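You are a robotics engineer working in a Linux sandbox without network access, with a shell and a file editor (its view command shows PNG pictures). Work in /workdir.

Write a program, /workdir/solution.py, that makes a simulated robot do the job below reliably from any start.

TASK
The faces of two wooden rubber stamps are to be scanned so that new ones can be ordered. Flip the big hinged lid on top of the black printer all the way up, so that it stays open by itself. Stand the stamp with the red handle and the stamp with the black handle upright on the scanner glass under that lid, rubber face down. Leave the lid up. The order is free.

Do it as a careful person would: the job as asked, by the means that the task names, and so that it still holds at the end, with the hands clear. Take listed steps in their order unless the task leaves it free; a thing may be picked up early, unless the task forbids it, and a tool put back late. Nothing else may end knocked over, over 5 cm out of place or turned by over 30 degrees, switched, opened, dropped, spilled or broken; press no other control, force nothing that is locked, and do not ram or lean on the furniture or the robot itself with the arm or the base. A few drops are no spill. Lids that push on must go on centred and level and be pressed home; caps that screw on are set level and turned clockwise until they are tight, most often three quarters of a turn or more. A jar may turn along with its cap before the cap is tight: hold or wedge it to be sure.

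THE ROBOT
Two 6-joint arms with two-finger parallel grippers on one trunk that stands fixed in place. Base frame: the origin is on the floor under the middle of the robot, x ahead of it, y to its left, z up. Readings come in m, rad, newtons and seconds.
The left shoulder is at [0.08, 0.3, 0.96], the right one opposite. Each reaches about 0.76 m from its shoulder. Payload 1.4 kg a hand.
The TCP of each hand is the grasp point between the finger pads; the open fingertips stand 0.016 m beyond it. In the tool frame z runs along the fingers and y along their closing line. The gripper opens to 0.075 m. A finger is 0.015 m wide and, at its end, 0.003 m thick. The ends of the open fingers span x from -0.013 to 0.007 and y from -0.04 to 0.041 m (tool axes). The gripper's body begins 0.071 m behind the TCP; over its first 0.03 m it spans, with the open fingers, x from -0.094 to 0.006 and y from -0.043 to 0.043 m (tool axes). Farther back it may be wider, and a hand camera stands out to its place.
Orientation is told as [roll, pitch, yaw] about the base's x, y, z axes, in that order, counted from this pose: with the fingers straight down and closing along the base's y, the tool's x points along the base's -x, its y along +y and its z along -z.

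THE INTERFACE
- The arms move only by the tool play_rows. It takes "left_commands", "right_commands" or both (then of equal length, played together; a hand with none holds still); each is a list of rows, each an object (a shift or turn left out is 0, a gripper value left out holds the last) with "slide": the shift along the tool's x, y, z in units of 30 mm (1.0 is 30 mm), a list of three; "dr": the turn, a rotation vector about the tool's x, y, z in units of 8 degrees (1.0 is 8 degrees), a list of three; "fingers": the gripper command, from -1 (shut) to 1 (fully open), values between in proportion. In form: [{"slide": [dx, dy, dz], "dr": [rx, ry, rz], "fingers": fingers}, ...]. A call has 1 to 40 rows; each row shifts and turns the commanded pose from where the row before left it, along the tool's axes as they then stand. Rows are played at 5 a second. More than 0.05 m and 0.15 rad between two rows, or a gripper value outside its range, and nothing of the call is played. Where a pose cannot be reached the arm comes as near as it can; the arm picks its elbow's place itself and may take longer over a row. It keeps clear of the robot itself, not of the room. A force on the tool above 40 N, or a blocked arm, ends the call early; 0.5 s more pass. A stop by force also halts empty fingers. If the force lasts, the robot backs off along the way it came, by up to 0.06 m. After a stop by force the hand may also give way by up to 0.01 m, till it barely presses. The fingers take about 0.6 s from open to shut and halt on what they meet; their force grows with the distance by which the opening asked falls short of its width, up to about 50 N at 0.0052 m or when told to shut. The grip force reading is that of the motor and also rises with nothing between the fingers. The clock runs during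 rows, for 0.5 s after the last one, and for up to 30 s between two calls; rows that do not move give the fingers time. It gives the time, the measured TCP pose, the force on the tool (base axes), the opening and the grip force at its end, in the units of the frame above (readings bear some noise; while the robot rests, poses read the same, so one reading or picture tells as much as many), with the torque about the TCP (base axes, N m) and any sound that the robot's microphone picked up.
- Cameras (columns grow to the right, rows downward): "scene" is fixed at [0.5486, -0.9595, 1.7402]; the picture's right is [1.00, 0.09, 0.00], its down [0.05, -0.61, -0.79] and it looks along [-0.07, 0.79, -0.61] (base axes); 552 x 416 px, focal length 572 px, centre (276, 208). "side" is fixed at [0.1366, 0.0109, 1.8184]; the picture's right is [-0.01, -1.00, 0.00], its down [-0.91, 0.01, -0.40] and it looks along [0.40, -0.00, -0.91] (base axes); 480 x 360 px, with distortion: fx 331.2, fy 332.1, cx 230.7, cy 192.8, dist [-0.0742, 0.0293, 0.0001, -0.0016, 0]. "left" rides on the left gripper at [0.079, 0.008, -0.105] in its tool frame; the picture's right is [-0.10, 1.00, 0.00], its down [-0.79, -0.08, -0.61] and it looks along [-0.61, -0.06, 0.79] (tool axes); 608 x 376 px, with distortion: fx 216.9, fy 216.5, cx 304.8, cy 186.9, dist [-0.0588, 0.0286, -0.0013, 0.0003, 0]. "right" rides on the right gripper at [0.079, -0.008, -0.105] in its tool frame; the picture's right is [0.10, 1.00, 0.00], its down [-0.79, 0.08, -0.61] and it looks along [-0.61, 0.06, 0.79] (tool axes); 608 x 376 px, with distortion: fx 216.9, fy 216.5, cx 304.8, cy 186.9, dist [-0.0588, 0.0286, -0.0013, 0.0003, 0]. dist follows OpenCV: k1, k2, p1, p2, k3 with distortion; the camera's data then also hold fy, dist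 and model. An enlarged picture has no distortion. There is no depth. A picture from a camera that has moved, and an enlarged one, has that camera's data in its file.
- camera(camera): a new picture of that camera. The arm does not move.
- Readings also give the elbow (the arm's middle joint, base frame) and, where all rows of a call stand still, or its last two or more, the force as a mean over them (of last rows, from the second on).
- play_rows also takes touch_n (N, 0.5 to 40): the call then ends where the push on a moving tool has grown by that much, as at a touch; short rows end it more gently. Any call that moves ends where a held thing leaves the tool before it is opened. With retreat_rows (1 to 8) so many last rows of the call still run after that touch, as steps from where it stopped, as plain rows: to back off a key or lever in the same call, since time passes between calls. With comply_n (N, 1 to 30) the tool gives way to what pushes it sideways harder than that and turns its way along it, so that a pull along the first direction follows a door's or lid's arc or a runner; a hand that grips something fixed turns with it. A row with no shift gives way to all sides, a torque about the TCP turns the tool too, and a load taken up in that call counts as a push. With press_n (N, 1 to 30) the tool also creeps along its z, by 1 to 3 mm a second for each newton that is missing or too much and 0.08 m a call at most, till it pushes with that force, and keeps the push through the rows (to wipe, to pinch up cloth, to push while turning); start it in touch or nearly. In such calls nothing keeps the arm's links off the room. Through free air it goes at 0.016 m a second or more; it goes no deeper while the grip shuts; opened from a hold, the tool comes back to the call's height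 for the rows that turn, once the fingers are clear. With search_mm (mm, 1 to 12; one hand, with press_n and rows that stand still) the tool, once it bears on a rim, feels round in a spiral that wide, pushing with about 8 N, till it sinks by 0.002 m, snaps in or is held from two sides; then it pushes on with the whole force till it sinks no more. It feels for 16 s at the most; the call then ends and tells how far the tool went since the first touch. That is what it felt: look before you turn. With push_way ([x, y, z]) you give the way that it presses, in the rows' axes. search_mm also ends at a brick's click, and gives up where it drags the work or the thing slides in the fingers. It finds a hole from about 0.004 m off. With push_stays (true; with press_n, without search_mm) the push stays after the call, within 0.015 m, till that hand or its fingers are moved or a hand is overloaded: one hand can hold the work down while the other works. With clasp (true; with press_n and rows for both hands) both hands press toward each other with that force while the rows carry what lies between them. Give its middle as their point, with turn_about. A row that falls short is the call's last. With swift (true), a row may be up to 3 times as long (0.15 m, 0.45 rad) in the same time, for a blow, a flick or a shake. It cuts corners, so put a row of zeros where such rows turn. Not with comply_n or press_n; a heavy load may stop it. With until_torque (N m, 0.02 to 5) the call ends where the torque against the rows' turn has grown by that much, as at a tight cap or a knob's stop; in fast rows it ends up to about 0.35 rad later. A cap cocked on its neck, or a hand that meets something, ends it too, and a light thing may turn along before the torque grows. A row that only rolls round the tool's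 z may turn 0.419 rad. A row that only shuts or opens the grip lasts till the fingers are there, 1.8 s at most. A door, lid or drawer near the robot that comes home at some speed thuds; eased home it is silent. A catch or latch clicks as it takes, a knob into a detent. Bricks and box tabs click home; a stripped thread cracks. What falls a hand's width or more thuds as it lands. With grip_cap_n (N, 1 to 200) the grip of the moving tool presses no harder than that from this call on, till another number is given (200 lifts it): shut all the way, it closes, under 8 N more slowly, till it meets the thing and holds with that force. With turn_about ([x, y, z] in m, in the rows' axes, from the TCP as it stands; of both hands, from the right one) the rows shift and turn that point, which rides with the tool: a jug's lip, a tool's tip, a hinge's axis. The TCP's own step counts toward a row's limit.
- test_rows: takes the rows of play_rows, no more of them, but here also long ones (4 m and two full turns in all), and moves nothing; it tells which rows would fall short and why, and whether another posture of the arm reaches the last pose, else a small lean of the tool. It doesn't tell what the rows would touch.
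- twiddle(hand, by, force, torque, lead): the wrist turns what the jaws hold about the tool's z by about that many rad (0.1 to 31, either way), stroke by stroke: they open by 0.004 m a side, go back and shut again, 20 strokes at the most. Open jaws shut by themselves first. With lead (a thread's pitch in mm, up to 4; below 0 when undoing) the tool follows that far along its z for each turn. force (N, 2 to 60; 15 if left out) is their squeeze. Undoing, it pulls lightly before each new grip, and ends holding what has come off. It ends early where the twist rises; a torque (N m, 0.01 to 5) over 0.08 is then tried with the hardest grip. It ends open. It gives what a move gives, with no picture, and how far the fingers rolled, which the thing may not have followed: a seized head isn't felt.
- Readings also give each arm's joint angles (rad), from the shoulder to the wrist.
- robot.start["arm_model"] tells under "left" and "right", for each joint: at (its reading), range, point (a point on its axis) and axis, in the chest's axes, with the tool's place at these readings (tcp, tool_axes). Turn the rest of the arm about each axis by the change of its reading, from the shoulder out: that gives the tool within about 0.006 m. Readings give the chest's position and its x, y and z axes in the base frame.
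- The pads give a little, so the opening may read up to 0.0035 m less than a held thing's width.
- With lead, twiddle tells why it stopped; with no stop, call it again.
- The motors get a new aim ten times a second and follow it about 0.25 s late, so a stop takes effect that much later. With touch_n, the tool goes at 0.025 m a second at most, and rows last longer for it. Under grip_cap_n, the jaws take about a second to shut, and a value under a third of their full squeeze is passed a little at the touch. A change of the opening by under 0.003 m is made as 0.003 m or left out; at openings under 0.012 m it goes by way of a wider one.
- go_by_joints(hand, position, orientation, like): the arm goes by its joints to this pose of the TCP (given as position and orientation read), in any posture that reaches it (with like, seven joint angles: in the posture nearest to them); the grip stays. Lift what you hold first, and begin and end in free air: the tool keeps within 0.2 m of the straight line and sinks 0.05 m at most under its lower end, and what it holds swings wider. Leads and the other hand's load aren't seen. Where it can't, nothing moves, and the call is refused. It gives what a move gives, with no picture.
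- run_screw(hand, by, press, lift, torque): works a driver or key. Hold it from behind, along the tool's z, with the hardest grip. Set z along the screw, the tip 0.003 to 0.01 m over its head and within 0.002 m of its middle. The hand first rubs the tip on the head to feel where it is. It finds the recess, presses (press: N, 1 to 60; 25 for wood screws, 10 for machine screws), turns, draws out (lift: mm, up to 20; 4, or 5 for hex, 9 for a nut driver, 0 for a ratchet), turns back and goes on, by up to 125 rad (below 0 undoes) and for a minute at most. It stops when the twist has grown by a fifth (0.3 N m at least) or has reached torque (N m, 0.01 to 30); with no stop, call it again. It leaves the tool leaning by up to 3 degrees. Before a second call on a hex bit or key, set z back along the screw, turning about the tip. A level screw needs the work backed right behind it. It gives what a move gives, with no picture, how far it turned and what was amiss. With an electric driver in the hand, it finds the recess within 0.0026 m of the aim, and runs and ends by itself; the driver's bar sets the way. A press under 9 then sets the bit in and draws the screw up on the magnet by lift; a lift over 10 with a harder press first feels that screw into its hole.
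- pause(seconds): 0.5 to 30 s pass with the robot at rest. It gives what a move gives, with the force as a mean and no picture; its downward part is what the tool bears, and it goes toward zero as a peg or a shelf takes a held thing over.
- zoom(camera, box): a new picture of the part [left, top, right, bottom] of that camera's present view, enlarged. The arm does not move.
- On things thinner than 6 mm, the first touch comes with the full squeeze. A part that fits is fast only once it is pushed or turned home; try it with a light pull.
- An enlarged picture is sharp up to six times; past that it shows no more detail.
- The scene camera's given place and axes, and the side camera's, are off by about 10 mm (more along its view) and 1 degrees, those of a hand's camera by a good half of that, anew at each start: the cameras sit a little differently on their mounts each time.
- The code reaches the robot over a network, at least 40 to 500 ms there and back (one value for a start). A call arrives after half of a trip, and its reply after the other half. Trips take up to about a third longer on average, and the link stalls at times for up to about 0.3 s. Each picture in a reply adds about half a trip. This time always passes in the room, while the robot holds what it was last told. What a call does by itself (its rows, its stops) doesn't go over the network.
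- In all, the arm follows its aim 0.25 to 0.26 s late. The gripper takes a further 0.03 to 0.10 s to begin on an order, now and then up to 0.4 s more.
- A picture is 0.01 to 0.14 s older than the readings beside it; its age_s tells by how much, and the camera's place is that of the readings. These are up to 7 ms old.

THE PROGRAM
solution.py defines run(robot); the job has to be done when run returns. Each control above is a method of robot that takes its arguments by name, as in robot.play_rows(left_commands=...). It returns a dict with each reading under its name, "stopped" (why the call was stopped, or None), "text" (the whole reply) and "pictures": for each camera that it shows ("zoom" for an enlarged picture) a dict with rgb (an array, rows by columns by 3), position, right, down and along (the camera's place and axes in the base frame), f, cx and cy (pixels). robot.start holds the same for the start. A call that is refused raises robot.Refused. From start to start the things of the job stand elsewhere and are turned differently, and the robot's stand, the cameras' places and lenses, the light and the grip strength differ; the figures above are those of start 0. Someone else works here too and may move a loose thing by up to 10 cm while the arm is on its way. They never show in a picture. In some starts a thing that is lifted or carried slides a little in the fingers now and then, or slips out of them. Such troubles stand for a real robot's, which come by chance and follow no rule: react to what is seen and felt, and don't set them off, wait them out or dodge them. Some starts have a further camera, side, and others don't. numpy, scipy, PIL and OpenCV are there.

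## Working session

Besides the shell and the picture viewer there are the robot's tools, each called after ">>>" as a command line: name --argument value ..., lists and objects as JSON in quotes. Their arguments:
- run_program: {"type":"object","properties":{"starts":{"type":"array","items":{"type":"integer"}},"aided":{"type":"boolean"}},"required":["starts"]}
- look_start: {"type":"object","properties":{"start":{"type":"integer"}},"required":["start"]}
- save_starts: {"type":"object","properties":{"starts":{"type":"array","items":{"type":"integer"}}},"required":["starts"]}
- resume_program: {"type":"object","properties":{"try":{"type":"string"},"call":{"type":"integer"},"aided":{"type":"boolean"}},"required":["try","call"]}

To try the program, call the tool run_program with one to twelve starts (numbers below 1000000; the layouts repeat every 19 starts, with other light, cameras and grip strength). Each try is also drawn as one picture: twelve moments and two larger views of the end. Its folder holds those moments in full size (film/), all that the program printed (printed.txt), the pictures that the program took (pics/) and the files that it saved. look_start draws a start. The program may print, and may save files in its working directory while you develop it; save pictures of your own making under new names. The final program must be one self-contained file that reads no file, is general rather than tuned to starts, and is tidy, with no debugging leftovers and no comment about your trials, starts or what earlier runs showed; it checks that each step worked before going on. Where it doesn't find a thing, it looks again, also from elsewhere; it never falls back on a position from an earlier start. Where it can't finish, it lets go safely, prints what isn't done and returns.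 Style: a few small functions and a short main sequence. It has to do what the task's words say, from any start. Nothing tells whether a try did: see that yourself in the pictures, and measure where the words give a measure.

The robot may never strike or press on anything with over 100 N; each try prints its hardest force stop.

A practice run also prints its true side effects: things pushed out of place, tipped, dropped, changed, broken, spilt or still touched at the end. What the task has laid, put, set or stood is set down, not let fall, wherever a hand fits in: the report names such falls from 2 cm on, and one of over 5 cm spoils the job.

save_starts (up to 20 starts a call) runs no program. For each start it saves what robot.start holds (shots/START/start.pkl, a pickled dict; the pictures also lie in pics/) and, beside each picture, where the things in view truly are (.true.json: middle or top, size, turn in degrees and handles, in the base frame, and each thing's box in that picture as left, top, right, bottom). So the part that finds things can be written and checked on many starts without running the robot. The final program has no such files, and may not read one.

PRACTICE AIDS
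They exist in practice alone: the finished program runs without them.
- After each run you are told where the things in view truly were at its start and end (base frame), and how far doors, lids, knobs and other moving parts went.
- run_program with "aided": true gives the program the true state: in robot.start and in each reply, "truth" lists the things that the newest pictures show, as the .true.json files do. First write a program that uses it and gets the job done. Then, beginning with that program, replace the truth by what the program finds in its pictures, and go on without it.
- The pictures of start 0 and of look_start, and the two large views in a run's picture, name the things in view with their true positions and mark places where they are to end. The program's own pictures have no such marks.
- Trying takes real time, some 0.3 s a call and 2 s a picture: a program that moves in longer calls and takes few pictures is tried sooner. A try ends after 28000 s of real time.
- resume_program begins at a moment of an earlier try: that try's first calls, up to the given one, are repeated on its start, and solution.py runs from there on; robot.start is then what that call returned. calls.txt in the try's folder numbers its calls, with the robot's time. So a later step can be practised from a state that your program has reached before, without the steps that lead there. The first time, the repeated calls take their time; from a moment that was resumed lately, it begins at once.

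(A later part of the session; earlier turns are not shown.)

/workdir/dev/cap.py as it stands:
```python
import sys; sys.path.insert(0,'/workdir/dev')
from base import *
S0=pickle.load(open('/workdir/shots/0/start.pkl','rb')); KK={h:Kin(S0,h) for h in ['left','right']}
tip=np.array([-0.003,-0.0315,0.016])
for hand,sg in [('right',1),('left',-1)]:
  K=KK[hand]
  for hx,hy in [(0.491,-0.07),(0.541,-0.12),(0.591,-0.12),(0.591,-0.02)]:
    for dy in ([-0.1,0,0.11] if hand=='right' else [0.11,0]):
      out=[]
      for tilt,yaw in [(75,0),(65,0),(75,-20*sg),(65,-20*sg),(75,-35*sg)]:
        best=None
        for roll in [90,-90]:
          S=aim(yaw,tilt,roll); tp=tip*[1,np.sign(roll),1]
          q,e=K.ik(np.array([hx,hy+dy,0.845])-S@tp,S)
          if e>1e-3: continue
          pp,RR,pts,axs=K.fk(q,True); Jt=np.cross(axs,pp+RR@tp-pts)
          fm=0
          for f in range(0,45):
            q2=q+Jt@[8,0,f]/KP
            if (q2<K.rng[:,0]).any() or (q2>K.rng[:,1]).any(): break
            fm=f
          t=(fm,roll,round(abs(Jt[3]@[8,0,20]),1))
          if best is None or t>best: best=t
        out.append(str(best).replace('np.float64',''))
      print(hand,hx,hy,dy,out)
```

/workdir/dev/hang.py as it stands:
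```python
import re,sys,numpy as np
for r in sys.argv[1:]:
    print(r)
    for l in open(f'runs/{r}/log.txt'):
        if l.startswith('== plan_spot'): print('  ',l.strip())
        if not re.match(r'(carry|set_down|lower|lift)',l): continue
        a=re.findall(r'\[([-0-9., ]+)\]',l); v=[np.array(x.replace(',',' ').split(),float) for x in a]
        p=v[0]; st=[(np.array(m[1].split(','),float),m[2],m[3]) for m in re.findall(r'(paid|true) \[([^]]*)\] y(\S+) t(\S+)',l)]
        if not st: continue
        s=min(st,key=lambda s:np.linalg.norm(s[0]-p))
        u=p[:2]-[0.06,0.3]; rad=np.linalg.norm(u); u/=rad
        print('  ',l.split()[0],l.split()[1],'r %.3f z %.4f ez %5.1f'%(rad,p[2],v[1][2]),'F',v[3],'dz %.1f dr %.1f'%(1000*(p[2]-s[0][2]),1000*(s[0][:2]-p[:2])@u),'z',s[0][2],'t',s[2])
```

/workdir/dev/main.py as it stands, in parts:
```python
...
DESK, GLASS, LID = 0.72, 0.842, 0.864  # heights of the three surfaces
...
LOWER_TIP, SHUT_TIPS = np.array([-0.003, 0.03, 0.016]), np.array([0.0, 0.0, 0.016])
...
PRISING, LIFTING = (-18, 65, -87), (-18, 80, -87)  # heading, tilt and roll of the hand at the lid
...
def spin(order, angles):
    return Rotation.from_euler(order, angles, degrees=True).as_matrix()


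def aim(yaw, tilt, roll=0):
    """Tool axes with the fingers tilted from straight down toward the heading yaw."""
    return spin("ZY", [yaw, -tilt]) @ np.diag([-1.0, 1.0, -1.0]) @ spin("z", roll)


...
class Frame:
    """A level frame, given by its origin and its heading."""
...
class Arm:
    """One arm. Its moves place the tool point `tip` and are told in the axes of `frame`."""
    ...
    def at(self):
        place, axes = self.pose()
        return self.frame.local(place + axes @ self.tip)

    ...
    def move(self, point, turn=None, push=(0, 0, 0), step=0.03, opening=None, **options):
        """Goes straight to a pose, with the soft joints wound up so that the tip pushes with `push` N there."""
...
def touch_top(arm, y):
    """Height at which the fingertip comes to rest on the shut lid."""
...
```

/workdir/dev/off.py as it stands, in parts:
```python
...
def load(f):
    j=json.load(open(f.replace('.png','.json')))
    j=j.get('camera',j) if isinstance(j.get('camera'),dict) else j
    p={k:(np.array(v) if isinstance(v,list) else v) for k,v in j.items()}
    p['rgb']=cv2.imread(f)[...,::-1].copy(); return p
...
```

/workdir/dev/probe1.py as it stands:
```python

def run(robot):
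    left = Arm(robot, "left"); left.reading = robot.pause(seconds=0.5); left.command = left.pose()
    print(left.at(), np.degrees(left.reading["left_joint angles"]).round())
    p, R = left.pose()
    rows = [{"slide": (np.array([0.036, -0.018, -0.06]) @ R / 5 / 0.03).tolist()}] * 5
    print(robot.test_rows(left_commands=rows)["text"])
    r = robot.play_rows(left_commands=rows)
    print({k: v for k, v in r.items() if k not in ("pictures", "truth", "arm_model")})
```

>>> resume_program --try "032_start2008" --call 37

```text
start 2008: the program ran to its end; ended at 69 s after 3 calls; force stops 0; side effects: printer lid is still touched; printer lid was not taken as far as it goes; picture: runs/034_start2008/film.png
truly, at the start (base frame, m): scanner lid middle [0.664, -0.12, 0.855], turned to -0.0 degrees (shut 0.0, open 88.0); paid stamp middle [0.402, 0.121, 0.754], turned -138.0 degrees; scanner glass top [0.663, -0.12, 0.842], turned -90.0 degrees; true copy stamp middle [0.499, 0.304, 0.754], turned -42.0 degrees; printer power key middle [0.561, -0.304, 0.864], slid to -0.0 (shut 0.0, open 0.002); printer copy key middle [0.587, -0.304, 0.864], slid to -0.0 (shut 0.0, open 0.002); printer output flap middle [0.535, -0.152, 0.787], turned to 0.0 degrees (shut 0.0, open 88.0); paper slip middle [0.424, -0.145, 0.72], its own corners [[0.415, -0.195, 0.72], [0.474, -0.13, 0.72], [0.434, -0.094, 0.72], [0.375, -0.159, 0.72]], 100% lying open; handwritten note middle [0.545, -0.454, 0.75], its own corners [[0.452, -0.502, 0.75], [0.626, -0.521, 0.75], [0.638, -0.406, 0.75], [0.464, -0.388, 0.75]], 100% lying open; paper cassette middle [0.609, -0.152, 0.734], slid to 0.0 (shut 0.0, open 0.165); wad of copy paper middle [0.623, -0.152, 0.733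], turned -90.0 degrees; power strip switch middle [0.667, -0.481, 0.783], turned to 12.0 degrees (shut -12.0, open 12.0); usb lead middle [0.544, -0.593, 0.768]; printer middle [0.681, -0.152, 0.794], turned -90.0 degrees; printer cord middle [0.73, -0.388, 0.763]; printer plug middle [0.711, -0.471, 0.784], turned 12.0 degrees
truly, at the end (base frame, m): scanner lid middle [0.689, -0.12, 0.921], turned to 31.5 degrees (shut 0.0, open 88.0); paid stamp middle [0.402, 0.121, 0.754], turned -138.0 degrees; scanner glass top [0.673, -0.12, 0.842], turned -90.0 degrees; true copy stamp middle [0.499, 0.304, 0.754], turned -42.0 degrees; printer power key middle [0.571, -0.304, 0.864], slid to -0.0 (shut 0.0, open 0.002); printer copy key middle [0.597, -0.304, 0.864], slid to -0.0 (shut 0.0, open 0.002); printer test page key middle [0.623, -0.304, 0.864], slid to -0.0 (shut 0.0, open 0.002); printer head cleaning key middle [0.649, -0.304, 0.864], slid to -0.0 (shut 0.0, open 0.002); printer output flap middle [0.545, -0.152, 0.787], turned to 0.0 degrees (shut 0.0, open 88.0); printer middle [0.691, -0.152, 0.794], turned -90.0 degrees; paper cassette middle [0.619, -0.152, 0.734], slid to 0.0 (shut 0.0, open 0.165); wad of copy paper middle [0.633, -0.152, 0.733], turned -90.0 degrees; ink port flap middle [0.801, -0.302, 0.871], turned to -0.0 degrees (shut 0.0, open 100.0); paper slip middle [0.424, -0.145, 0.72], its own corners [[0.415, -0.195, 0.72], [0.474, -0.13, 0.72], [0.434, -0.094, 0.72], [0.375, -0.159, 0.72]], 100% lying open; printer cord middle [0.737, -0.387, 0.763]; handwritten note middle [0.545, -0.454, 0.75], its own corners [[0.452, -0.502, 0.75], [0.626, -0.52, 0.75], [0.638, -0.406, 0.75], [0.464, -0.388, 0.75]], 100% lying open
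truly, parts that move: scanner lid turns from 0 (shut) to 88 (open) degrees: -0 at the start, -0 to 31.5 on the way, 31.5 at the end; printer power key slides from 0 (shut) to 2 (open) mm: -0 at the start, -0 to -0 on the way, -0 at the end; printer copy key slides from 0 (shut) to 2 (open) mm: -0 at the start, -0 to -0 on the way, -0 at the end; printer output flap turns from 0 (shut) to 88 (open) degrees: 0 at the start, 0 to 0 on the way, 0 at the end; paper cassette slides from 0 (shut) to 165 (open) mm: 0 at the start, 0 to 0 on the way, 0 at the end; power strip switch turns from -12 (shut) to 12 (open) degrees: 12 at the start, 12 to 12 on the way, 12 at the end; printer test page key slides from 0 (shut) to 2 (open) mm: -0 at the start, -0 to -0 on the way, -0 at the end; printer head cleaning key slides from 0 (shut) to 2 (open) mm: -0 at the start, -0 to -0 on the way, -0 at the end
e [ -35.26073452   -3.88124918 -148.94562594]
[ 0.04036477 -0.0671272   0.1119717 ] None ['t: 67.2', 'right_position: [0.5723, -0.1925, 1.0052]', 'right_orientation: [-1.483, -0.281, 1.218]', 'right_ft_force: [-3.7, 0.4, -7.1]', 'right_ft_torque: [-0.04, 0.08, -0.08]', 'right_gripper_width: 0.0602', 'right_gripper_force: 2.6', 'right_joint angles: [0.497, 0.497, 0.0, 1.958, -0.761, 2.393, -1.199]', 'right_elbow: [0.1878, -0.2299, 1.1919]', "right joints allow a turn about the tool's z of: [3.142, -0.698]"]
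```

```bash
cd /workdir && ls runs/034_start2008/film runs/034_start2008/pics; cat runs/034_start2008/calls.txt | tail -4
```

```text
runs/034_start2008/film:
00_64s.png
01_64s.png
02_64s.png
03_64s.png
04_64s.png
05_64s.png
06_69s.png
07_69s.png
08_69s.png
09_69s.png
10_69s.png
11_69s.png

runs/034_start2008/pics:
051_zoom.json
051_zoom.png
052_right.json
052_right.png
37 64.9 s play_rows
38 67.2 s play_rows
39 67.6 s zoom
40 68.2 s camera
```

View /workdir/runs/034_start2008/film.png

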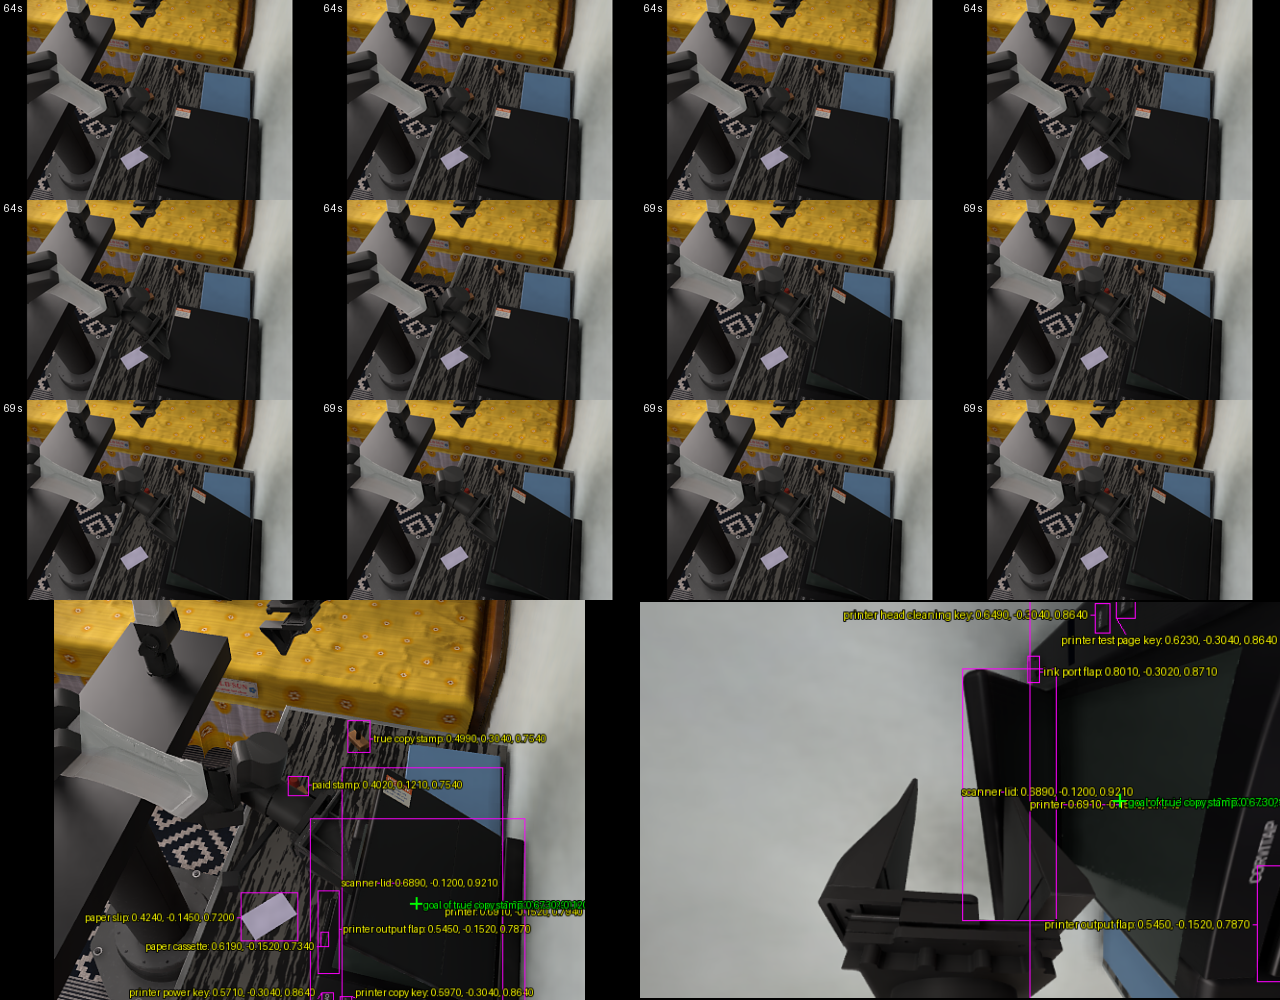

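```bash
cd /workdir && wc -l dev/lid1.py dev/lid2.py dev/probe1.py dev/hook.py dev/hang.py dev/cap.py; head -c 1500 dev/hook.py; echo ......; grep -n "#" dev/lid1.py dev/lid2.py dev/probe1.py dev/main_v1.py | cut -c1-200 | head -30; ls runs | head -30 | tr '\n' ' '; python3 -c "
import pickle,numpy as np
m=pickle.load(open('shots/13/start.pkl','rb'))['arm_model']['right']
print(np.round(m['range'],2).tolist()); print(np.round(m['point'],3).tolist()); print(np.round(m['axis'],2).tolist(), m['tcp'])"
```

```text
   73 dev/lid1.py
   69 dev/lid2.py
    9 dev/probe1.py
   43 dev/hook.py
   12 dev/hang.py
   25 dev/cap.py
  231 total
VARIANTS = [(-12, 65, -90), (-22, 65, -90), (-32, 65, -90), (-12, 65, -82), (-22, 65, -82), (-22, 58, -90), (-22, 72, -90), (0, 65, -80), (-22, 65, -98)]
def run(robot):
    r = robot.start
    h = np.array(thing(r, "scanner lid")["handles"][0])
    A = Arm(robot, "right"); K = Kin(r, "right")
    w = 0.06
    A.tip = tip = np.array([-0.003, w / 2, 0.016])
    y = h[1] + np.interp(h[0], [0.49, 0.59], [-0.03, -0.12])
    def at(): p, R = pose(A.r, "right"); return p + R @ tip
    def lid(): return thing(A.r, "scanner lid")["now"]
    def to(t, F=(0, 0, 0), **k): A.go(*K.loaded(np.array(t) - S @ tip, S, tip, F), **k)
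    A.go([0.42, -0.2, 0.96], aim(0, 50, -45), fingers=2 * w / 0.075 - 1)
    x0 = h[0] - 0.02
    for v in VARIANTS:
        S = aim(*v)
        to([h[0] + 0.03, y, 0.91])
        to([h[0] + 0.03, y, 0.84], step=0.006, tag="top")
        top = at()[2]
        to([h[0] + 0.03, y, top + 0.025], step=0.015)
        to([h[0] - 0.035, y, top + 0.02], step=0.015)
        to([h[0] - 0.03, y, top - 0.014], step=0.015)
        for k in range(12):
            t = np.array([x0 + 0.004 * k, y, top - 0.014])
            to(t, step=0.003, tag="in")
            if t[0] - at()[0] > 0.0045: break
        face, zf = at()[0], at()[2]
        x0 = face - 0.008
        to([face + 0.005, y, top - 0.055], step=0.004, tag="ledge")
        ledge = at()
        t = at(); t[1] = y
        to(t, (8, 0, -2), step=0.004, tag="seat")
        seat = at()
        res = "held"
        for fx, up in......
dev/main_v1.py:16:DESK, GLASS, LID = 0.72, 0.842, 0.864  # heights of the three surfaces
dev/main_v1.py:18:# The printer's frame has its origin in the middle of the shut lid's top front edge.
dev/main_v1.py:24:# A stamp's wooden block, and how far its knob's ridge and its rubber face lie from the block's middle.
dev/main_v1.py:27:# In the tool's frame: joint springs, the pads' middle, and balls (x, y, z, radius) around the low parts.
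dev/main_v1.py:40:# ---------------------------------------------------------------- geometry
dev/main_v1.py:76:# ---------------------------------------------------------------- the arms
dev/main_v1.py:169:# ---------------------------------------------------------------- seeing
dev/main_v1.py:404:# ---------------------------------------------------------------- the lid
dev/main_v1.py:492:# ---------------------------------------------------------------- the stamps
002_start0 003_start0 004_start0 005_start0 006_start0 007_start0 008_start0 009_start0 010_start0 011_start0 011_start8 012_start0 012_start12 012_start17 012_start8 013_start0 014_start0 015_start0 015_start8 016_start12 016_start17 016_start33 016_start5 017_start33 018_start17 018_start33 019_start12 019_start16 019_start2 019_start22 [[-2.58, 3.02], [-1.54, 2.06], [0.0, 0.0], [0.03, 3.05], [-1.54, 1.54], [0.03, 3.11], [-2.06, 2.06]]
[[0.06, -0.3, -0.041], [0.08, -0.3, 0.0], [0.08, -0.3, 0.0], [0.199, -0.3, 0.236], [0.441, -0.299, 0.164], [0.481, -0.298, 0.09], [0.441, -0.298, 0.055]]
[[0.0, 0.0, 1.0], [-0.0, 1.0, 0.0], [0.0, 0.0, 0.0], [-0.0, 1.0, 0.0], [-0.0, 1.0, 0.0], [-1.0, -0.0, -0.0], [0.0, 0.01, -1.0]] [0.3974, -0.298, -0.0761]
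```

```bash
cd /workdir && tail -c +1480 dev/hook.py; echo; for r in 003 004 005 006 007 008 009 010 013 014; do echo "$r: $(ls runs/${r}_start0/pics | grep png | tr '\n' ' ' | cut -c1-260)"; done; cat runs/014_start0/printed.txt | cut -c1-200 | tail -12
```

```text
        for fx, up in [(7, 3), (6, 6), (5, 9), (1, 9), (-2, 9)]:
            t = at(); t[1] = y
            to(t, (fx, 0, up), step=0.008, tag=f"F{fx},{up}")
            if at()[2] > seat[2] + 0.012 or A.r["stopped"]:
                res = f"slipped at {fx},{up}"; break
        print(v, f"top {top:.4f} face {1000*(face-h[0]):.1f} at {1000*(zf-top):.1f} ledge", np.round(1000 * (ledge - [face, y, top]), 1), "seat", np.round(1000 * (seat - [face, y, top]), 1), res, lid())
        if lid() > 1: return
        to(at() + [-0.002, 0, 0], step=0.012)
        to(at() + [-0.025, 0, 0], step=0.012)
        to([h[0] - 0.035, y, 0.92], step=0.02)

003: 000_left.png 000_right.png 000_scene.png 000_side.png 003_zoom.png 004_zoom.png 007_zoom.png 008_zoom.png 010_zoom.png 011_zoom.png 016_zoom.png 020_zoom.png 
004: 000_left.png 000_right.png 000_scene.png 000_side.png 009_zoom.png 013_zoom.png 015_zoom.png 019_zoom.png 023_zoom.png 026_zoom.png 030_zoom.png 034_zoom.png 035_zoom.png 
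005: 000_left.png 000_right.png 000_scene.png 000_side.png 012_zoom.png 016_zoom.png 019_zoom.png 023_zoom.png 026_zoom.png 030_zoom.png 033_zoom.png 
006: 035_zoom.png 040_zoom.png 044_zoom.png 049_zoom.png 052_zoom.png 
007: 035_zoom.png 038_zoom.png 040_zoom.png 042_zoom.png 045_zoom.png 047_zoom.png 049_zoom.png 052_zoom.png 
008: 000_left.png 000_right.png 000_scene.png 000_side.png 010_zoom.png 018_zoom.png 020_zoom.png 035_zoom.png 039_right.png 040_scene.png 042_zoom.png 044_zoom.png 045_zoom.png 
009: 000_left.png 000_right.png 000_scene.png 000_side.png 017_zoom.png 027_zoom.png 041_zoom.png 046_right.png 047_scene.png 048_side.png 
010: 022_zoom.png 032_zoom.png 046_zoom.png 050_right.png 051_scene.png 052_side.png 
013: 000_left.png 000_right.png 000_scene.png 000_side.png 010_zoom.png 014_zoom.png 016_zoom.png 021_zoom.png 023_zoom.png 026_zoom.png 028_zoom.png 031_zoom.png 033_zoom.png 
014: 000_left.png 000_right.png 000_scene.png 000_side.png 017_zoom.png 020_zoom.png 053_zoom.png 057_zoom.png 
y -0.012 dx -0.002 landed [  1.6   4.5 845.7] pushed [  2.7   4.6 846.2] pushed [  3.    4.5 846. ] lid 0.0
y -0.012 dx 0.000 landed [  9.5   6.3 867. ]
y -0.012 dx 0.002 landed [ 12.2   6.7 866.8]
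y -0.012 dx 0.004 landed [ 13.8   5.8 867.4]
y -0.012 dx 0.008 landed [ 18.6   6.  867. ]
y 0.060 dx -0.006 landed [ -3.9   2.8 826.7]
y 0.060 dx -0.004 landed [  1.    5.1 846.7] pushed [  1.8   4.9 847.2] pushed [  2.6   4.8 846.7] lid 0.0
y 0.060 dx -0.002 landed [  7.3   5.8 867.9]
y 0.060 dx 0.000 landed [ 10.5   6.3 867.7]
y 0.060 dx 0.002 landed [ 12.2   5.5 867.9]
y 0.060 dx 0.004 landed [ 14.7   5.7 867.9]
y 0.060 dx 0.008 landed [ 18.1   5.7 867.6]
```

```bash
cd /workdir && python3 - <<'EOF'
import cv2,numpy as np,glob
fs=['runs/003_start0/pics/%s_zoom.png'%n for n in ('003','004','007','008','010','011')]+['runs/013_start0/pics/%s_zoom.png'%n for n in ('014','021','028')]
ims=[cv2.resize((255*(cv2.imread(f)/255)**0.5).astype(np.uint8),(480,300),interpolation=cv2.INTER_AREA) for f in fs]
cv2.imwrite('/tmp/m.png',np.vstack([np.hstack(ims[i:i+3]) for i in (0,3,6)]))
EOF
```

```text
(no output)
```

View /tmp/m.png

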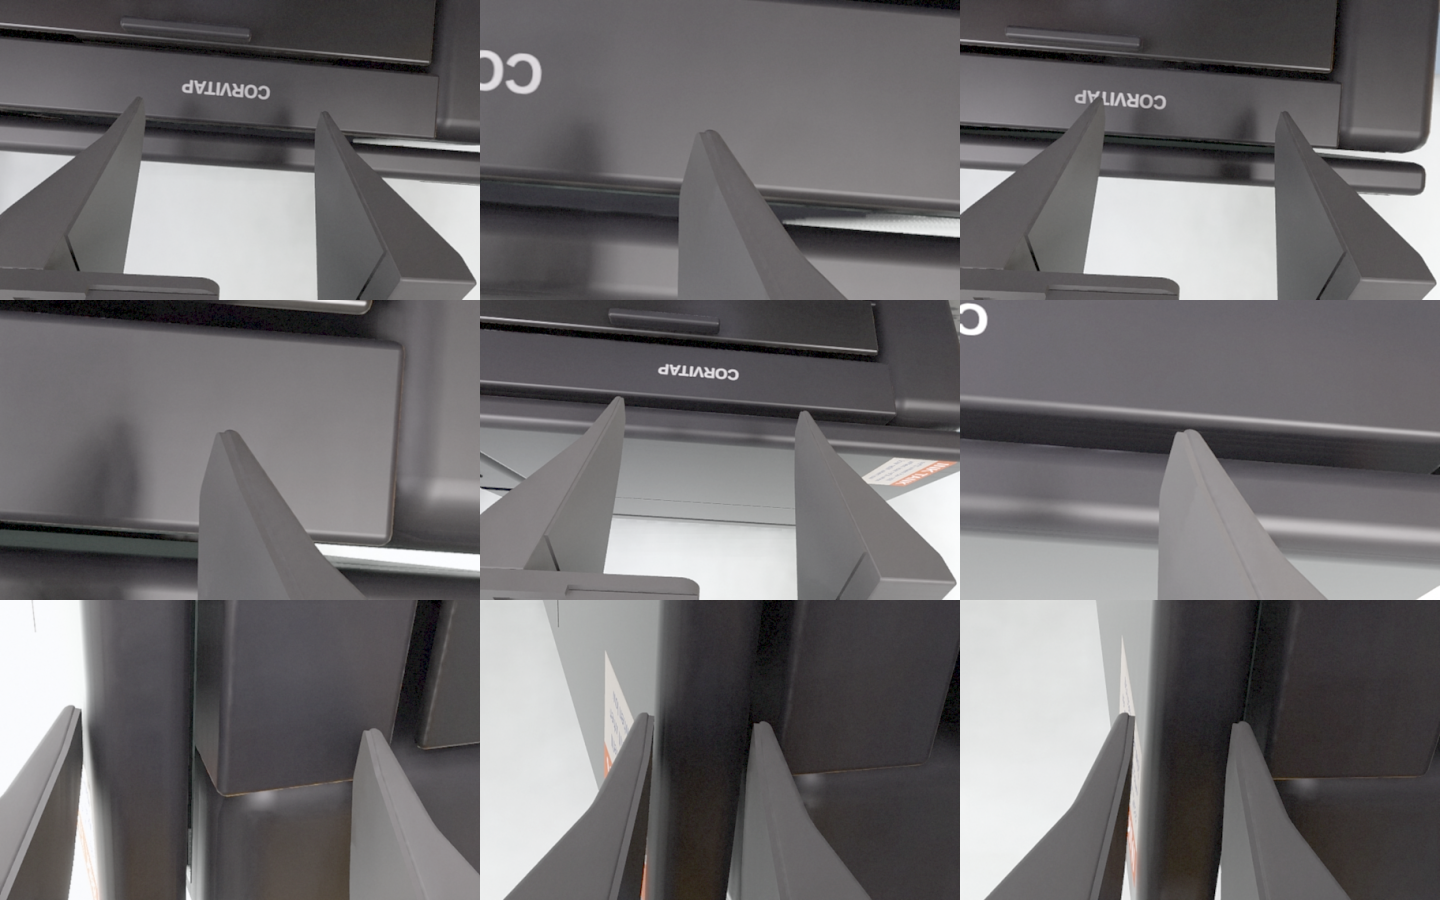

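```bash
cd /workdir && cat > dev/exp2.py <<'EOF'

np.set_printoptions(precision=1, suppress=True, linewidth=200)
def lid_of(arm):
    return next(t for t in arm.reading["truth"] if t["name"] == "scanner lid")
def watched(arm, *a, **k):
    play = arm.play
    arm.play = lambda rows, *x, **y: play(rows + [{"slide": [0, 0, 0.002 * s]} for s in (1, -1, 1, -1)], *x, **y)
    ok = arm.move(*a, **k); arm.play = play
    return ok
def shut(arm, y):
    arm.move(arm.at() - [0.07, 0, 0], step=0.015)
    arm.move([-0.04, y, 0.2], aim(0, 40, -87), opening=0.06)
    arm.move([0.09, y, 0.19]); arm.move([0.05, y, 0.05], push=(0, 0, -6), step=0.015)
    for f in (6, 10, 15, 20, 25):
        arm.move([0.04, y, 0.0], push=(0, 0, -f), step=0.012)
        if lid_of(arm)["now"] < 0.05: break
    arm.move([0.03, y, 0.06], step=0.015)
def seat(arm, y, pose, top, edge):
    arm.move([-0.04, y, top + 0.025], aim(*pose), opening=0.06)
    arm.move([edge - 0.016, y, top - 0.014], step=0.015)
    for x in np.arange(edge - 0.008, 0.045, 0.004):
        arm.move([x, y, top - 0.014], step=0.003)
        if x - arm.at()[0] > 0.0052: break
    edge = arm.at()[0]
    arm.move([edge + 0.005, y, top - 0.055], step=0.004)
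    arm.move(arm.at(), push=(8, 0, -2), step=0.004)
    return edge
def plain(arm, y, pose, fwd=0.4, first=9):
    z0 = arm.at()[2]
    for lift in np.r_[3, 6, np.arange(first, 30, 1.5)]:
        x, _, z = arm.at()
        ok = watched(arm, [x, y, z], push=(max(6, fwd * lift), 0, lift), step=0.008)
        if not ok or arm.at()[2] > z0 + 0.015: return lift
def trial(arm, y, name, pose, method, top, edge):
    edge = seat(arm, y, pose, top, edge); s = arm.at()
    out = method(arm, y, pose)
    print(name, pose, "seat", 1000 * (s - [edge, y, top]), "lift", out, "lid", lid_of(arm)["now"], "at", 1000 * arm.at()[::2], (arm.reading["stopped"] or "")[16:150])
    if lid_of(arm)["now"] > 0.5: shut(arm, y)
    else: arm.move(arm.at() - [0.03, 0, 0], step=0.012)
    return edge
def run(robot):
    arm = Arm(robot, "right")
    piv = lid_of(arm)["pivot"]
    arm.move([0.42, -0.2, 0.97], aim(0, 50, -45), opening=0.06)
    arm.frame, arm.tip = Frame([piv[0] - 0.255 + 0.008, piv[1] + 0.032, LID], 0), LOWER_TIP
    y = np.interp(arm.frame.origin[0], [0.49, 0.59], [-0.04, -0.085])
    top, edge = touch_top(arm, y), -0.015
    for name, pose, method in TRIALS:
        edge = trial(arm, y, name, pose, method, top, edge)
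EOF
cat > /tmp/tr.py <<'EOF'
TRIALS = [("plain", PRISING, lambda *a, f=f: plain(*a, first=f)) for f in (12, 12.3, 12.6, 12.9, 13.2, 12.15)]
EOF
cat dev/main.py dev/exp2.py /tmp/tr.py > solution.py
```

```text
(no output)
```

>>> run_program --starts '[2008]' --aided true

```text
start 2008: the program ran to its end; ended at 312 s after 148 calls; force stops 1, the hardest at 40 N; side effects: printer lid was not taken as far as it goes; picture: runs/035_start2008/film.png
truly, at the start (base frame, m): scanner lid middle [0.664, -0.12, 0.855], turned to -0.0 degrees (shut 0.0, open 88.0); paid stamp middle [0.402, 0.121, 0.754], turned -138.0 degrees; scanner glass top [0.663, -0.12, 0.842], turned -90.0 degrees; true copy stamp middle [0.499, 0.304, 0.754], turned -42.0 degrees; printer power key middle [0.561, -0.304, 0.864], slid to -0.0 (shut 0.0, open 0.002); printer copy key middle [0.587, -0.304, 0.864], slid to -0.0 (shut 0.0, open 0.002); printer output flap middle [0.535, -0.152, 0.787], turned to 0.0 degrees (shut 0.0, open 88.0); paper slip middle [0.424, -0.145, 0.72], its own corners [[0.415, -0.195, 0.72], [0.474, -0.13, 0.72], [0.434, -0.094, 0.72], [0.375, -0.159, 0.72]], 100% lying open; handwritten note middle [0.545, -0.454, 0.75], its own corners [[0.452, -0.502, 0.75], [0.626, -0.521, 0.75], [0.638, -0.406, 0.75], [0.464, -0.388, 0.75]], 100% lying open; paper cassette middle [0.609, -0.152, 0.734], slid to 0.0 (shut 0.0, open 0.165); wad of copy paper middle [0.623, -0.152, 0.733], turned -90.0 degrees; power strip switch middle [0.667, -0.481, 0.783], turned to 12.0 degrees (shut -12.0, open 12.0); usb lead middle [0.544, -0.593, 0.768]; printer middle [0.681, -0.152, 0.794], turned -90.0 degrees; printer cord middle [0.73, -0.388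, 0.763]; printer plug middle [0.711, -0.471, 0.784], turned 12.0 degrees
truly, at the end (base frame, m): scanner lid middle [0.674, -0.12, 0.855], turned to -0.0 degrees (shut 0.0, open 88.0); paid stamp middle [0.402, 0.121, 0.754], turned -138.0 degrees; scanner glass top [0.673, -0.121, 0.842], turned -90.0 degrees; true copy stamp middle [0.499, 0.304, 0.754], turned -42.0 degrees; printer power key middle [0.571, -0.305, 0.864], slid to -0.0 (shut 0.0, open 0.002); printer output flap middle [0.545, -0.153, 0.787], turned to 0.0 degrees (shut 0.0, open 88.0); printer middle [0.691, -0.153, 0.794], turned -90.0 degrees; paper cassette middle [0.619, -0.153, 0.734], slid to 0.0 (shut 0.0, open 0.165); wad of copy paper middle [0.632, -0.153, 0.733], turned -90.0 degrees; ink port flap middle [0.801, -0.302, 0.871], turned to -0.0 degrees (shut 0.0, open 100.0); paper slip middle [0.424, -0.145, 0.72], its own corners [[0.415, -0.195, 0.72], [0.474, -0.13, 0.72], [0.434, -0.094, 0.72], [0.375, -0.159, 0.72]], 100% lying open; printer cord middle [0.737, -0.387, 0.763]; handwritten note middle [0.545, -0.454, 0.75], its own corners [[0.452, -0.502, 0.75], [0.626, -0.52, 0.75], [0.638, -0.406, 0.75], [0.464, -0.388, 0.75]], 100% lying open; power strip switch middle [0.667, -0.476, 0.783], turned to 12.0 degrees (shut -12.0, open 12.0); printer plug middle [0.711, -0.468, 0.784], turned 10.0 degrees; power strip middle [0.711, -0.468, 0.765], turned 10.0 degrees
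truly, parts that move: scanner lid turns from 0 (shut) to 88 (open) degrees: -0 at the start, -0 to 31.2 on the way, -0 at the end; printer power key slides from 0 (shut) to 2 (open) mm: -0 at the start, -0 to -0 on the way, -0 at the end; printer copy key slides from 0 (shut) to 2 (open) mm: -0 at the start, -0 to -0 on the way, -0 at the end; printer output flap turns from 0 (shut) to 88 (open) degrees: 0 at the start, 0 to 0 on the way, 0 at the end; paper cassette slides from 0 (shut) to 165 (open) mm: 0 at the start, 0 to 0 on the way, 0 at the end; power strip switch turns from -12 (shut) to 12 (open) degrees: 12 at the start, 12 to 12 on the way, 12 at the end; ink port flap turns from 0 (shut) to 100 (open) degrees: -0 at the start, -0 to -0 on the way, -0 at the end
plain (-18, 65, -87) seat [  4.1   0.1 -21.3] lift 18.0 lid 24.7 at [36.1 83.8] 
plain (-18, 65, -87) seat [  4.2   2.2 -20.7] lift 18.3 lid 28.1 at [46.1 94.8] 
plain (-18, 65, -87) seat [  4.    2.1 -20.8] lift 17.1 lid 14.8 at [19.5 45. ] 
plain (-18, 65, -87) seat [  1.6   2.4 -20.7] lift 18.9 lid 30.8 at [ 51.8 105. ] 
plain (-18, 65, -87) seat [  1.8   2.7 -20.8] lift 17.7 lid 25.6 at [40.5 86.2] 
plain (-18, 65, -87) seat [  2.8   3.  -20.9] lift 18.15 lid 17.2 at [13.2 34.6]  (right hand): the arm was blocked (hand on something outside); the commanded pose is now the measured one
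```

```bash
cd /workdir && cat > /tmp/tr.py <<'EOF'
def twist(arm, y, pose, lift, fwd, rolls, axis):
    out, z0 = [], arm.at()[2]
    arm.move([arm.at()[0], y, arm.at()[2]], push=(fwd, 0, lift), step=0.008)
    for roll in rolls:
        x, _, z = arm.at()
        turn = aim(*pose) @ spin("z", roll) if axis == "z" else spin("x", roll) @ aim(*pose)
        ok = watched(arm, [x, y, z], turn, push=(fwd, 0, lift), step=0.008)
        out.append(f"{roll}:{lid_of(arm)['now']} ({1000 * (arm.at()[0] - x):.0f},{1000 * (arm.at()[2] - z0):.0f})")
        if not ok or arm.at()[2] > z0 + 0.02: break
    return " ".join(out)
TRIALS = [("twist 4 z", PRISING, lambda *a: twist(*a, 4, 8, range(8, 58, 8), "z")),
          ("twist 9 z", PRISING, lambda *a: twist(*a, 9, 8, range(8, 58, 8), "z")),
          ("twist 9 -z", PRISING, lambda *a: twist(*a, 9, 8, range(-8, -40, -8), "z")),
          ("twist 9 x", PRISING, lambda *a: twist(*a, 9, 8, range(8, 58, 8), "x")),
          ("twist 9 -x", PRISING, lambda *a: twist(*a, 9, 8, range(-8, -40, -8), "x")),
          ("plain", (-35, 65, -87), lambda *a: plain(*a, first=12)),
          ("plain", (-45, 65, -80), lambda *a: plain(*a, first=12)),
          ]
EOF
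cat dev/main.py dev/exp2.py /tmp/tr.py > solution.py
```

```text
(no output)
```

>>> resume_program --try "035_start2008" --call 148 --aided true

```text
start 2008: the program ran to its end; ended at 512 s after 87 calls; force stops 1, the hardest at 40 N; side effects: printer lid was not taken as far as it goes; picture: runs/036_start2008/film.png
truly, at the start (base frame, m): scanner lid middle [0.664, -0.12, 0.855], turned to -0.0 degrees (shut 0.0, open 88.0); paid stamp middle [0.402, 0.121, 0.754], turned -138.0 degrees; scanner glass top [0.663, -0.12, 0.842], turned -90.0 degrees; true copy stamp middle [0.499, 0.304, 0.754], turned -42.0 degrees; printer power key middle [0.561, -0.304, 0.864], slid to -0.0 (shut 0.0, open 0.002); printer copy key middle [0.587, -0.304, 0.864], slid to -0.0 (shut 0.0, open 0.002); printer output flap middle [0.535, -0.152, 0.787], turned to 0.0 degrees (shut 0.0, open 88.0); paper slip middle [0.424, -0.145, 0.72], its own corners [[0.415, -0.195, 0.72], [0.474, -0.13, 0.72], [0.434, -0.094, 0.72], [0.375, -0.159, 0.72]], 100% lying open; handwritten note middle [0.545, -0.454, 0.75], its own corners [[0.452, -0.502, 0.75], [0.626, -0.521, 0.75], [0.638, -0.406, 0.75], [0.464, -0.388, 0.75]], 100% lying open; paper cassette middle [0.609, -0.152, 0.734], slid to 0.0 (shut 0.0, open 0.165); wad of copy paper middle [0.623, -0.152, 0.733], turned -90.0 degrees; power strip switch middle [0.667, -0.481, 0.783], turned to 12.0 degrees (shut -12.0, open 12.0); usb lead middle [0.544, -0.593, 0.768]; printer middle [0.681, -0.152, 0.794], turned -90.0 degrees; printer cord middle [0.73, -0.388, 0.763]; printer plug middle [0.711, -0.471, 0.784], turned 12.0 degrees
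truly, at the end (base frame, m): scanner lid middle [0.674, -0.12, 0.855], turned to -0.0 degrees (shut 0.0, open 88.0); paid stamp middle [0.402, 0.121, 0.754], turned -138.0 degrees; scanner glass top [0.673, -0.121, 0.842], turned -90.0 degrees; true copy stamp middle [0.499, 0.304, 0.754], turned -42.0 degrees; printer copy key middle [0.597, -0.305, 0.864], slid to -0.0 (shut 0.0, open 0.002); printer test page key middle [0.623, -0.305, 0.864], slid to -0.0 (shut 0.0, open 0.002); printer power key middle [0.571, -0.305, 0.864], slid to -0.0 (shut 0.0, open 0.002); printer head cleaning key middle [0.649, -0.305, 0.864], slid to -0.0 (shut 0.0, open 0.002); printer output flap middle [0.545, -0.153, 0.787], turned to 0.0 degrees (shut 0.0, open 88.0); printer middle [0.691, -0.153, 0.794], turned -90.0 degrees; paper cassette middle [0.619, -0.153, 0.734], slid to 0.0 (shut 0.0, open 0.165); wad of copy paper middle [0.632, -0.153, 0.733], turned -90.0 degrees; ink port flap middle [0.801, -0.302, 0.871], turned to -0.0 degrees (shut 0.0, open 100.0); paper slip middle [0.424, -0.145, 0.72], its own corners [[0.415, -0.195, 0.72], [0.474, -0.13, 0.72], [0.434, -0.094, 0.72], [0.375, -0.159, 0.72]], 100% lying open; printer cord middle [0.737, -0.387, 0.763]; printer plug middle [0.711, -0.468, 0.784], turned 10.0 degrees
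truly, parts that move: scanner lid turns from 0 (shut) to 88 (open) degrees: -0 at the start, -0 to 31.2 on the way, -0 at the end; printer power key slides from 0 (shut) to 2 (open) mm: -0 at the start, -0 to -0 on the way, -0 at the end; printer copy key slides from 0 (shut) to 2 (open) mm: -0 at the start, -0 to -0 on the way, -0 at the end; printer output flap turns from 0 (shut) to 88 (open) degrees: 0 at the start, 0 to 0 on the way, 0 at the end; paper cassette slides from 0 (shut) to 165 (open) mm: 0 at the start, 0 to 0 on the way, 0 at the end; power strip switch turns from -12 (shut) to 12 (open) degrees: 12 at the start, 12 to 12 on the way, 12 at the end; ink port flap turns from 0 (shut) to 100 (open) degrees: -0 at the start, -0 to -0 on the way, -0 at the end; printer test page key slides from 0 (shut) to 2 (open) mm: -0 at the start, -0 to -0 on the way, -0 at the end
twist 4 z (-18, 65, -87) seat [32.6 14.5 14. ] lift 8:-0.0 (27,131) lid -0.0 at [129.9 144.6] 
twist 9 z (-18, 65, -87) seat [29.5 14.6 13.1] lift 8:-0.0 (25,235) lid -0.0 at [133.3 247.5] 
twist 9 -z (-18, 65, -87) seat [29.3 16.5 14.2] lift -8:-0.0 (21,229) lid -0.0 at [127.9 243. ] 
twist 9 x (-18, 65, -87) seat [29.3 16.  15.3] lift 8:-0.0 (26,239) lid -0.0 at [134.7 254.3] 
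twist 9 -x (-18, 65, -87) seat [32.2 16.4 14.5] lift -8:-0.0 (17,228) lid -0.0 at [129.7 241.9] 
plain (-35, 65, -87) seat [28.9 15.6  4.9] lift 3.0 lid -0.0 at [96.1 52.4] 
plain (-45, 65, -80) seat [30.7 14.9  8.2] lift 3.0 lid -0.0 at [97.1 53.8]
```

>>> run_program --starts '[2008]' --aided true

```text
start 2008: the program ran to its end; ended at 258 s after 123 calls; force stops 0; side effects: printer lid was not taken as far as it goes; picture: runs/037_start2008/film.png
truly, at the start (base frame, m): scanner lid middle [0.664, -0.12, 0.855], turned to -0.0 degrees (shut 0.0, open 88.0); paid stamp middle [0.402, 0.121, 0.754], turned -138.0 degrees; scanner glass top [0.663, -0.12, 0.842], turned -90.0 degrees; true copy stamp middle [0.499, 0.304, 0.754], turned -42.0 degrees; printer power key middle [0.561, -0.304, 0.864], slid to -0.0 (shut 0.0, open 0.002); printer copy key middle [0.587, -0.304, 0.864], slid to -0.0 (shut 0.0, open 0.002); printer output flap middle [0.535, -0.152, 0.787], turned to 0.0 degrees (shut 0.0, open 88.0); paper slip middle [0.424, -0.145, 0.72], its own corners [[0.415, -0.195, 0.72], [0.474, -0.13, 0.72], [0.434, -0.094, 0.72], [0.375, -0.159, 0.72]], 100% lying open; handwritten note middle [0.545, -0.454, 0.75], its own corners [[0.452, -0.502, 0.75], [0.626, -0.521, 0.75], [0.638, -0.406, 0.75], [0.464, -0.388, 0.75]], 100% lying open; paper cassette middle [0.609, -0.152, 0.734], slid to 0.0 (shut 0.0, open 0.165); wad of copy paper middle [0.623, -0.152, 0.733], turned -90.0 degrees; power strip switch middle [0.667, -0.481, 0.783], turned to 12.0 degrees (shut -12.0, open 12.0); usb lead middle [0.544, -0.593, 0.768]; printer middle [0.681, -0.152, 0.794], turned -90.0 degrees; printer cord middle [0.73,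 -0.388, 0.763]; printer plug middle [0.711, -0.471, 0.784], turned 12.0 degrees
truly, at the end (base frame, m): scanner lid middle [0.672, -0.119, 0.855], turned to -0.0 degrees (shut 0.0, open 88.0); paid stamp middle [0.402, 0.121, 0.754], turned -138.0 degrees; scanner glass top [0.671, -0.12, 0.842], turned -90.0 degrees; true copy stamp middle [0.499, 0.304, 0.754], turned -42.0 degrees; printer power key middle [0.57, -0.304, 0.864], slid to -0.0 (shut 0.0, open 0.002); printer output flap middle [0.544, -0.152, 0.787], turned to 0.0 degrees (shut 0.0, open 88.0); printer copy key middle [0.596, -0.304, 0.864], slid to -0.0 (shut 0.0, open 0.002); printer test page key middle [0.622, -0.304, 0.864], slid to -0.0 (shut 0.0, open 0.002); printer head cleaning key middle [0.648, -0.304, 0.864], slid to -0.0 (shut 0.0, open 0.002); paper cassette middle [0.618, -0.152, 0.734], slid to 0.0 (shut 0.0, open 0.165); paper slip middle [0.424, -0.145, 0.72], its own corners [[0.415, -0.195, 0.72], [0.474, -0.13, 0.72], [0.434, -0.094, 0.72], [0.375, -0.159, 0.72]], 100% lying open; wad of copy paper middle [0.631, -0.152, 0.733], turned -90.0 degrees; printer middle [0.69, -0.152, 0.794], turned -90.0 degrees; ink port flap middle [0.8, -0.302, 0.871], turned to -0.0 degrees (shut 0.0, open 100.0); handwritten note middle [0.545, -0.454, 0.75], its own corners [[0.452, -0.502, 0.75], [0.626, -0.52, 0.75], [0.638, -0.406, 0.75], [0.464, -0.388, 0.75]], 100% lying open; printer cord middle [0.737, -0.387, 0.763]
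truly, parts that move: scanner lid turns from 0 (shut) to 88 (open) degrees: -0 at the start, -0 to 12.4 on the way, -0 at the end; printer power key slides from 0 (shut) to 2 (open) mm: -0 at the start, -0 to -0 on the way, -0 at the end; printer copy key slides from 0 (shut) to 2 (open) mm: -0 at the start, -0 to -0 on the way, -0 at the end; printer output flap turns from 0 (shut) to 88 (open) degrees: 0 at the start, 0 to 0 on the way, 0 at the end; paper cassette slides from 0 (shut) to 165 (open) mm: 0 at the start, 0 to 0 on the way, 0 at the end; power strip switch turns from -12 (shut) to 12 (open) degrees: 12 at the start, 12 to 12 on the way, 12 at the end; ink port flap turns from 0 (shut) to 100 (open) degrees: -0 at the start, -0 to -0 on the way, -0 at the end; printer test page key slides from 0 (shut) to 2 (open) mm: -0 at the start, -0 to -0 on the way, -0 at the end
twist 4 z (-18, 65, -87) seat [  4.1   1.1 -21.3] lift 8:0.2 (-0,3) 16:0.3 (-0,3) 24:0.4 (-0,4) 32:0.6 (-0,4) 40:0.6 (-0,5) 48:0.7 (-0,5) 56:0.7 (-0,5) lid 0.7 at [  2.  -17.5] 
twist 9 z (-18, 65, -87) seat [  4.1   0.  -21.1] lift 8:0.2 (-0,4) 16:0.3 (-0,5) 24:0.5 (-0,5) 32:0.6 (0,6) 40:0.7 (-0,6) 48:0.7 (-0,6) 56:0.7 (-0,7) lid 0.7 at [  2.7 -15.5] 
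twist 9 -z (-18, 65, -87) seat [  4.2   1.6 -20.9] lift -8:0.1 (-0,5) -16:0.1 (-2,5) -24:-0.0 (31,76) lid -0.0 at [32.4 54.1] 
twist 9 x (-18, 65, -87) seat [  4.    2.6 -21.2] lift 8:0.2 (0,5) 16:0.5 (0,7) 24:0.7 (-0,8) 32:0.8 (-0,9) 40:1.0 (-0,10) 48:4.7 (7,26) lid 4.7 at [10.8  3.8] 
twist 9 -x (-18, 65, -87) seat [ -0.7   4.  -56.1] lift -8:0.1 (-1,39) lid 0.1 at [ 11.5 -18.1] 
plain (-35, 65, -87) seat [ 11.7  10.1 -46.8] lift 6.0 lid 0.0 at [  8.4 -22.3] 
plain (-45, 65, -80) seat [  6.6   6.8 -49.1] lift 12.0 lid -0.0 at [14.2 32.7]
```

```bash
cd /workdir && python3 - <<'EOF'
s=open('dev/exp2.py').read()
s=s.replace("edge = trial(arm, y, name, pose, method, top, edge)","trial(arm, y, name, pose, method, top, edge)").replace("touch_top(arm, y), -0.015","touch_top(arm, y), -0.018")
s=s.replace("""    else: arm.move(arm.at() - [0.03, 0, 0], step=0.012)""","""    else: arm.move([-0.04, y, arm.at()[2]], step=0.012)""")
s=s.replace("if lid_of(arm)[\"now\"] > 0.5: shut","if lid_of(arm)[\"now\"] > 0.9: shut")
s=s.replace("    arm.move([-0.04, y, top + 0.025], aim(*pose), opening=0.06)","    arm.move([-0.04, y, top + 0.025], aim(*pose), opening=0.06); arm.move([-0.04, y, top - 0.014], step=0.015)")
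open('dev/exp2.py','w').write(s)
EOF
cat > /tmp/tr.py <<'EOF'
def pry(arm, y, pose, lift, fwd, last, n=7):
    out, (x0, _, z0) = [], arm.at()
    arm.move([x0, y, z0], push=(fwd, 0, lift), step=0.008, opening=0.07)
    for share in np.arange(1, n + 1) / n:
        x, _, z = arm.at()
        ok = arm.move([x, y, z], aim(*((1 - share) * np.array(pose) + share * np.array(last))), push=(fwd, 0, lift), step=0.008)
        out.append(f"{lid_of(arm)['now']}({1000 * (arm.at()[0] - x0):.0f},{1000 * (arm.at()[2] - z0):.0f})")
        if not ok or arm.at()[2] > z0 + 0.025: break
    return " ".join(out)
def T(pose, lift, fwd, last): return (f"{lift},{fwd}->{last}", pose, lambda *a: pry(*a, lift, fwd, last))
TRIALS = [T(PRISING, 3, 8, (-18, 30, -87)), T(PRISING, 3, 8, (-5, 35, -87)), T(PRISING, 3, 8, (10, 55, -30)), T(PRISING, 3, 8, (10, 40, -40)),
          T(PRISING, 3, 8, (-18, 40, -45)), T(PRISING, 3, 8, (0, 45, -10)), T((-5, 72, -90), 3, 10, (-5, 35, -90)), T((-18, 75, -87), 3, 10, (5, 45, -40))]
EOF
cat dev/main.py dev/exp2.py /tmp/tr.py > solution.py
```

```text
(no output)
```

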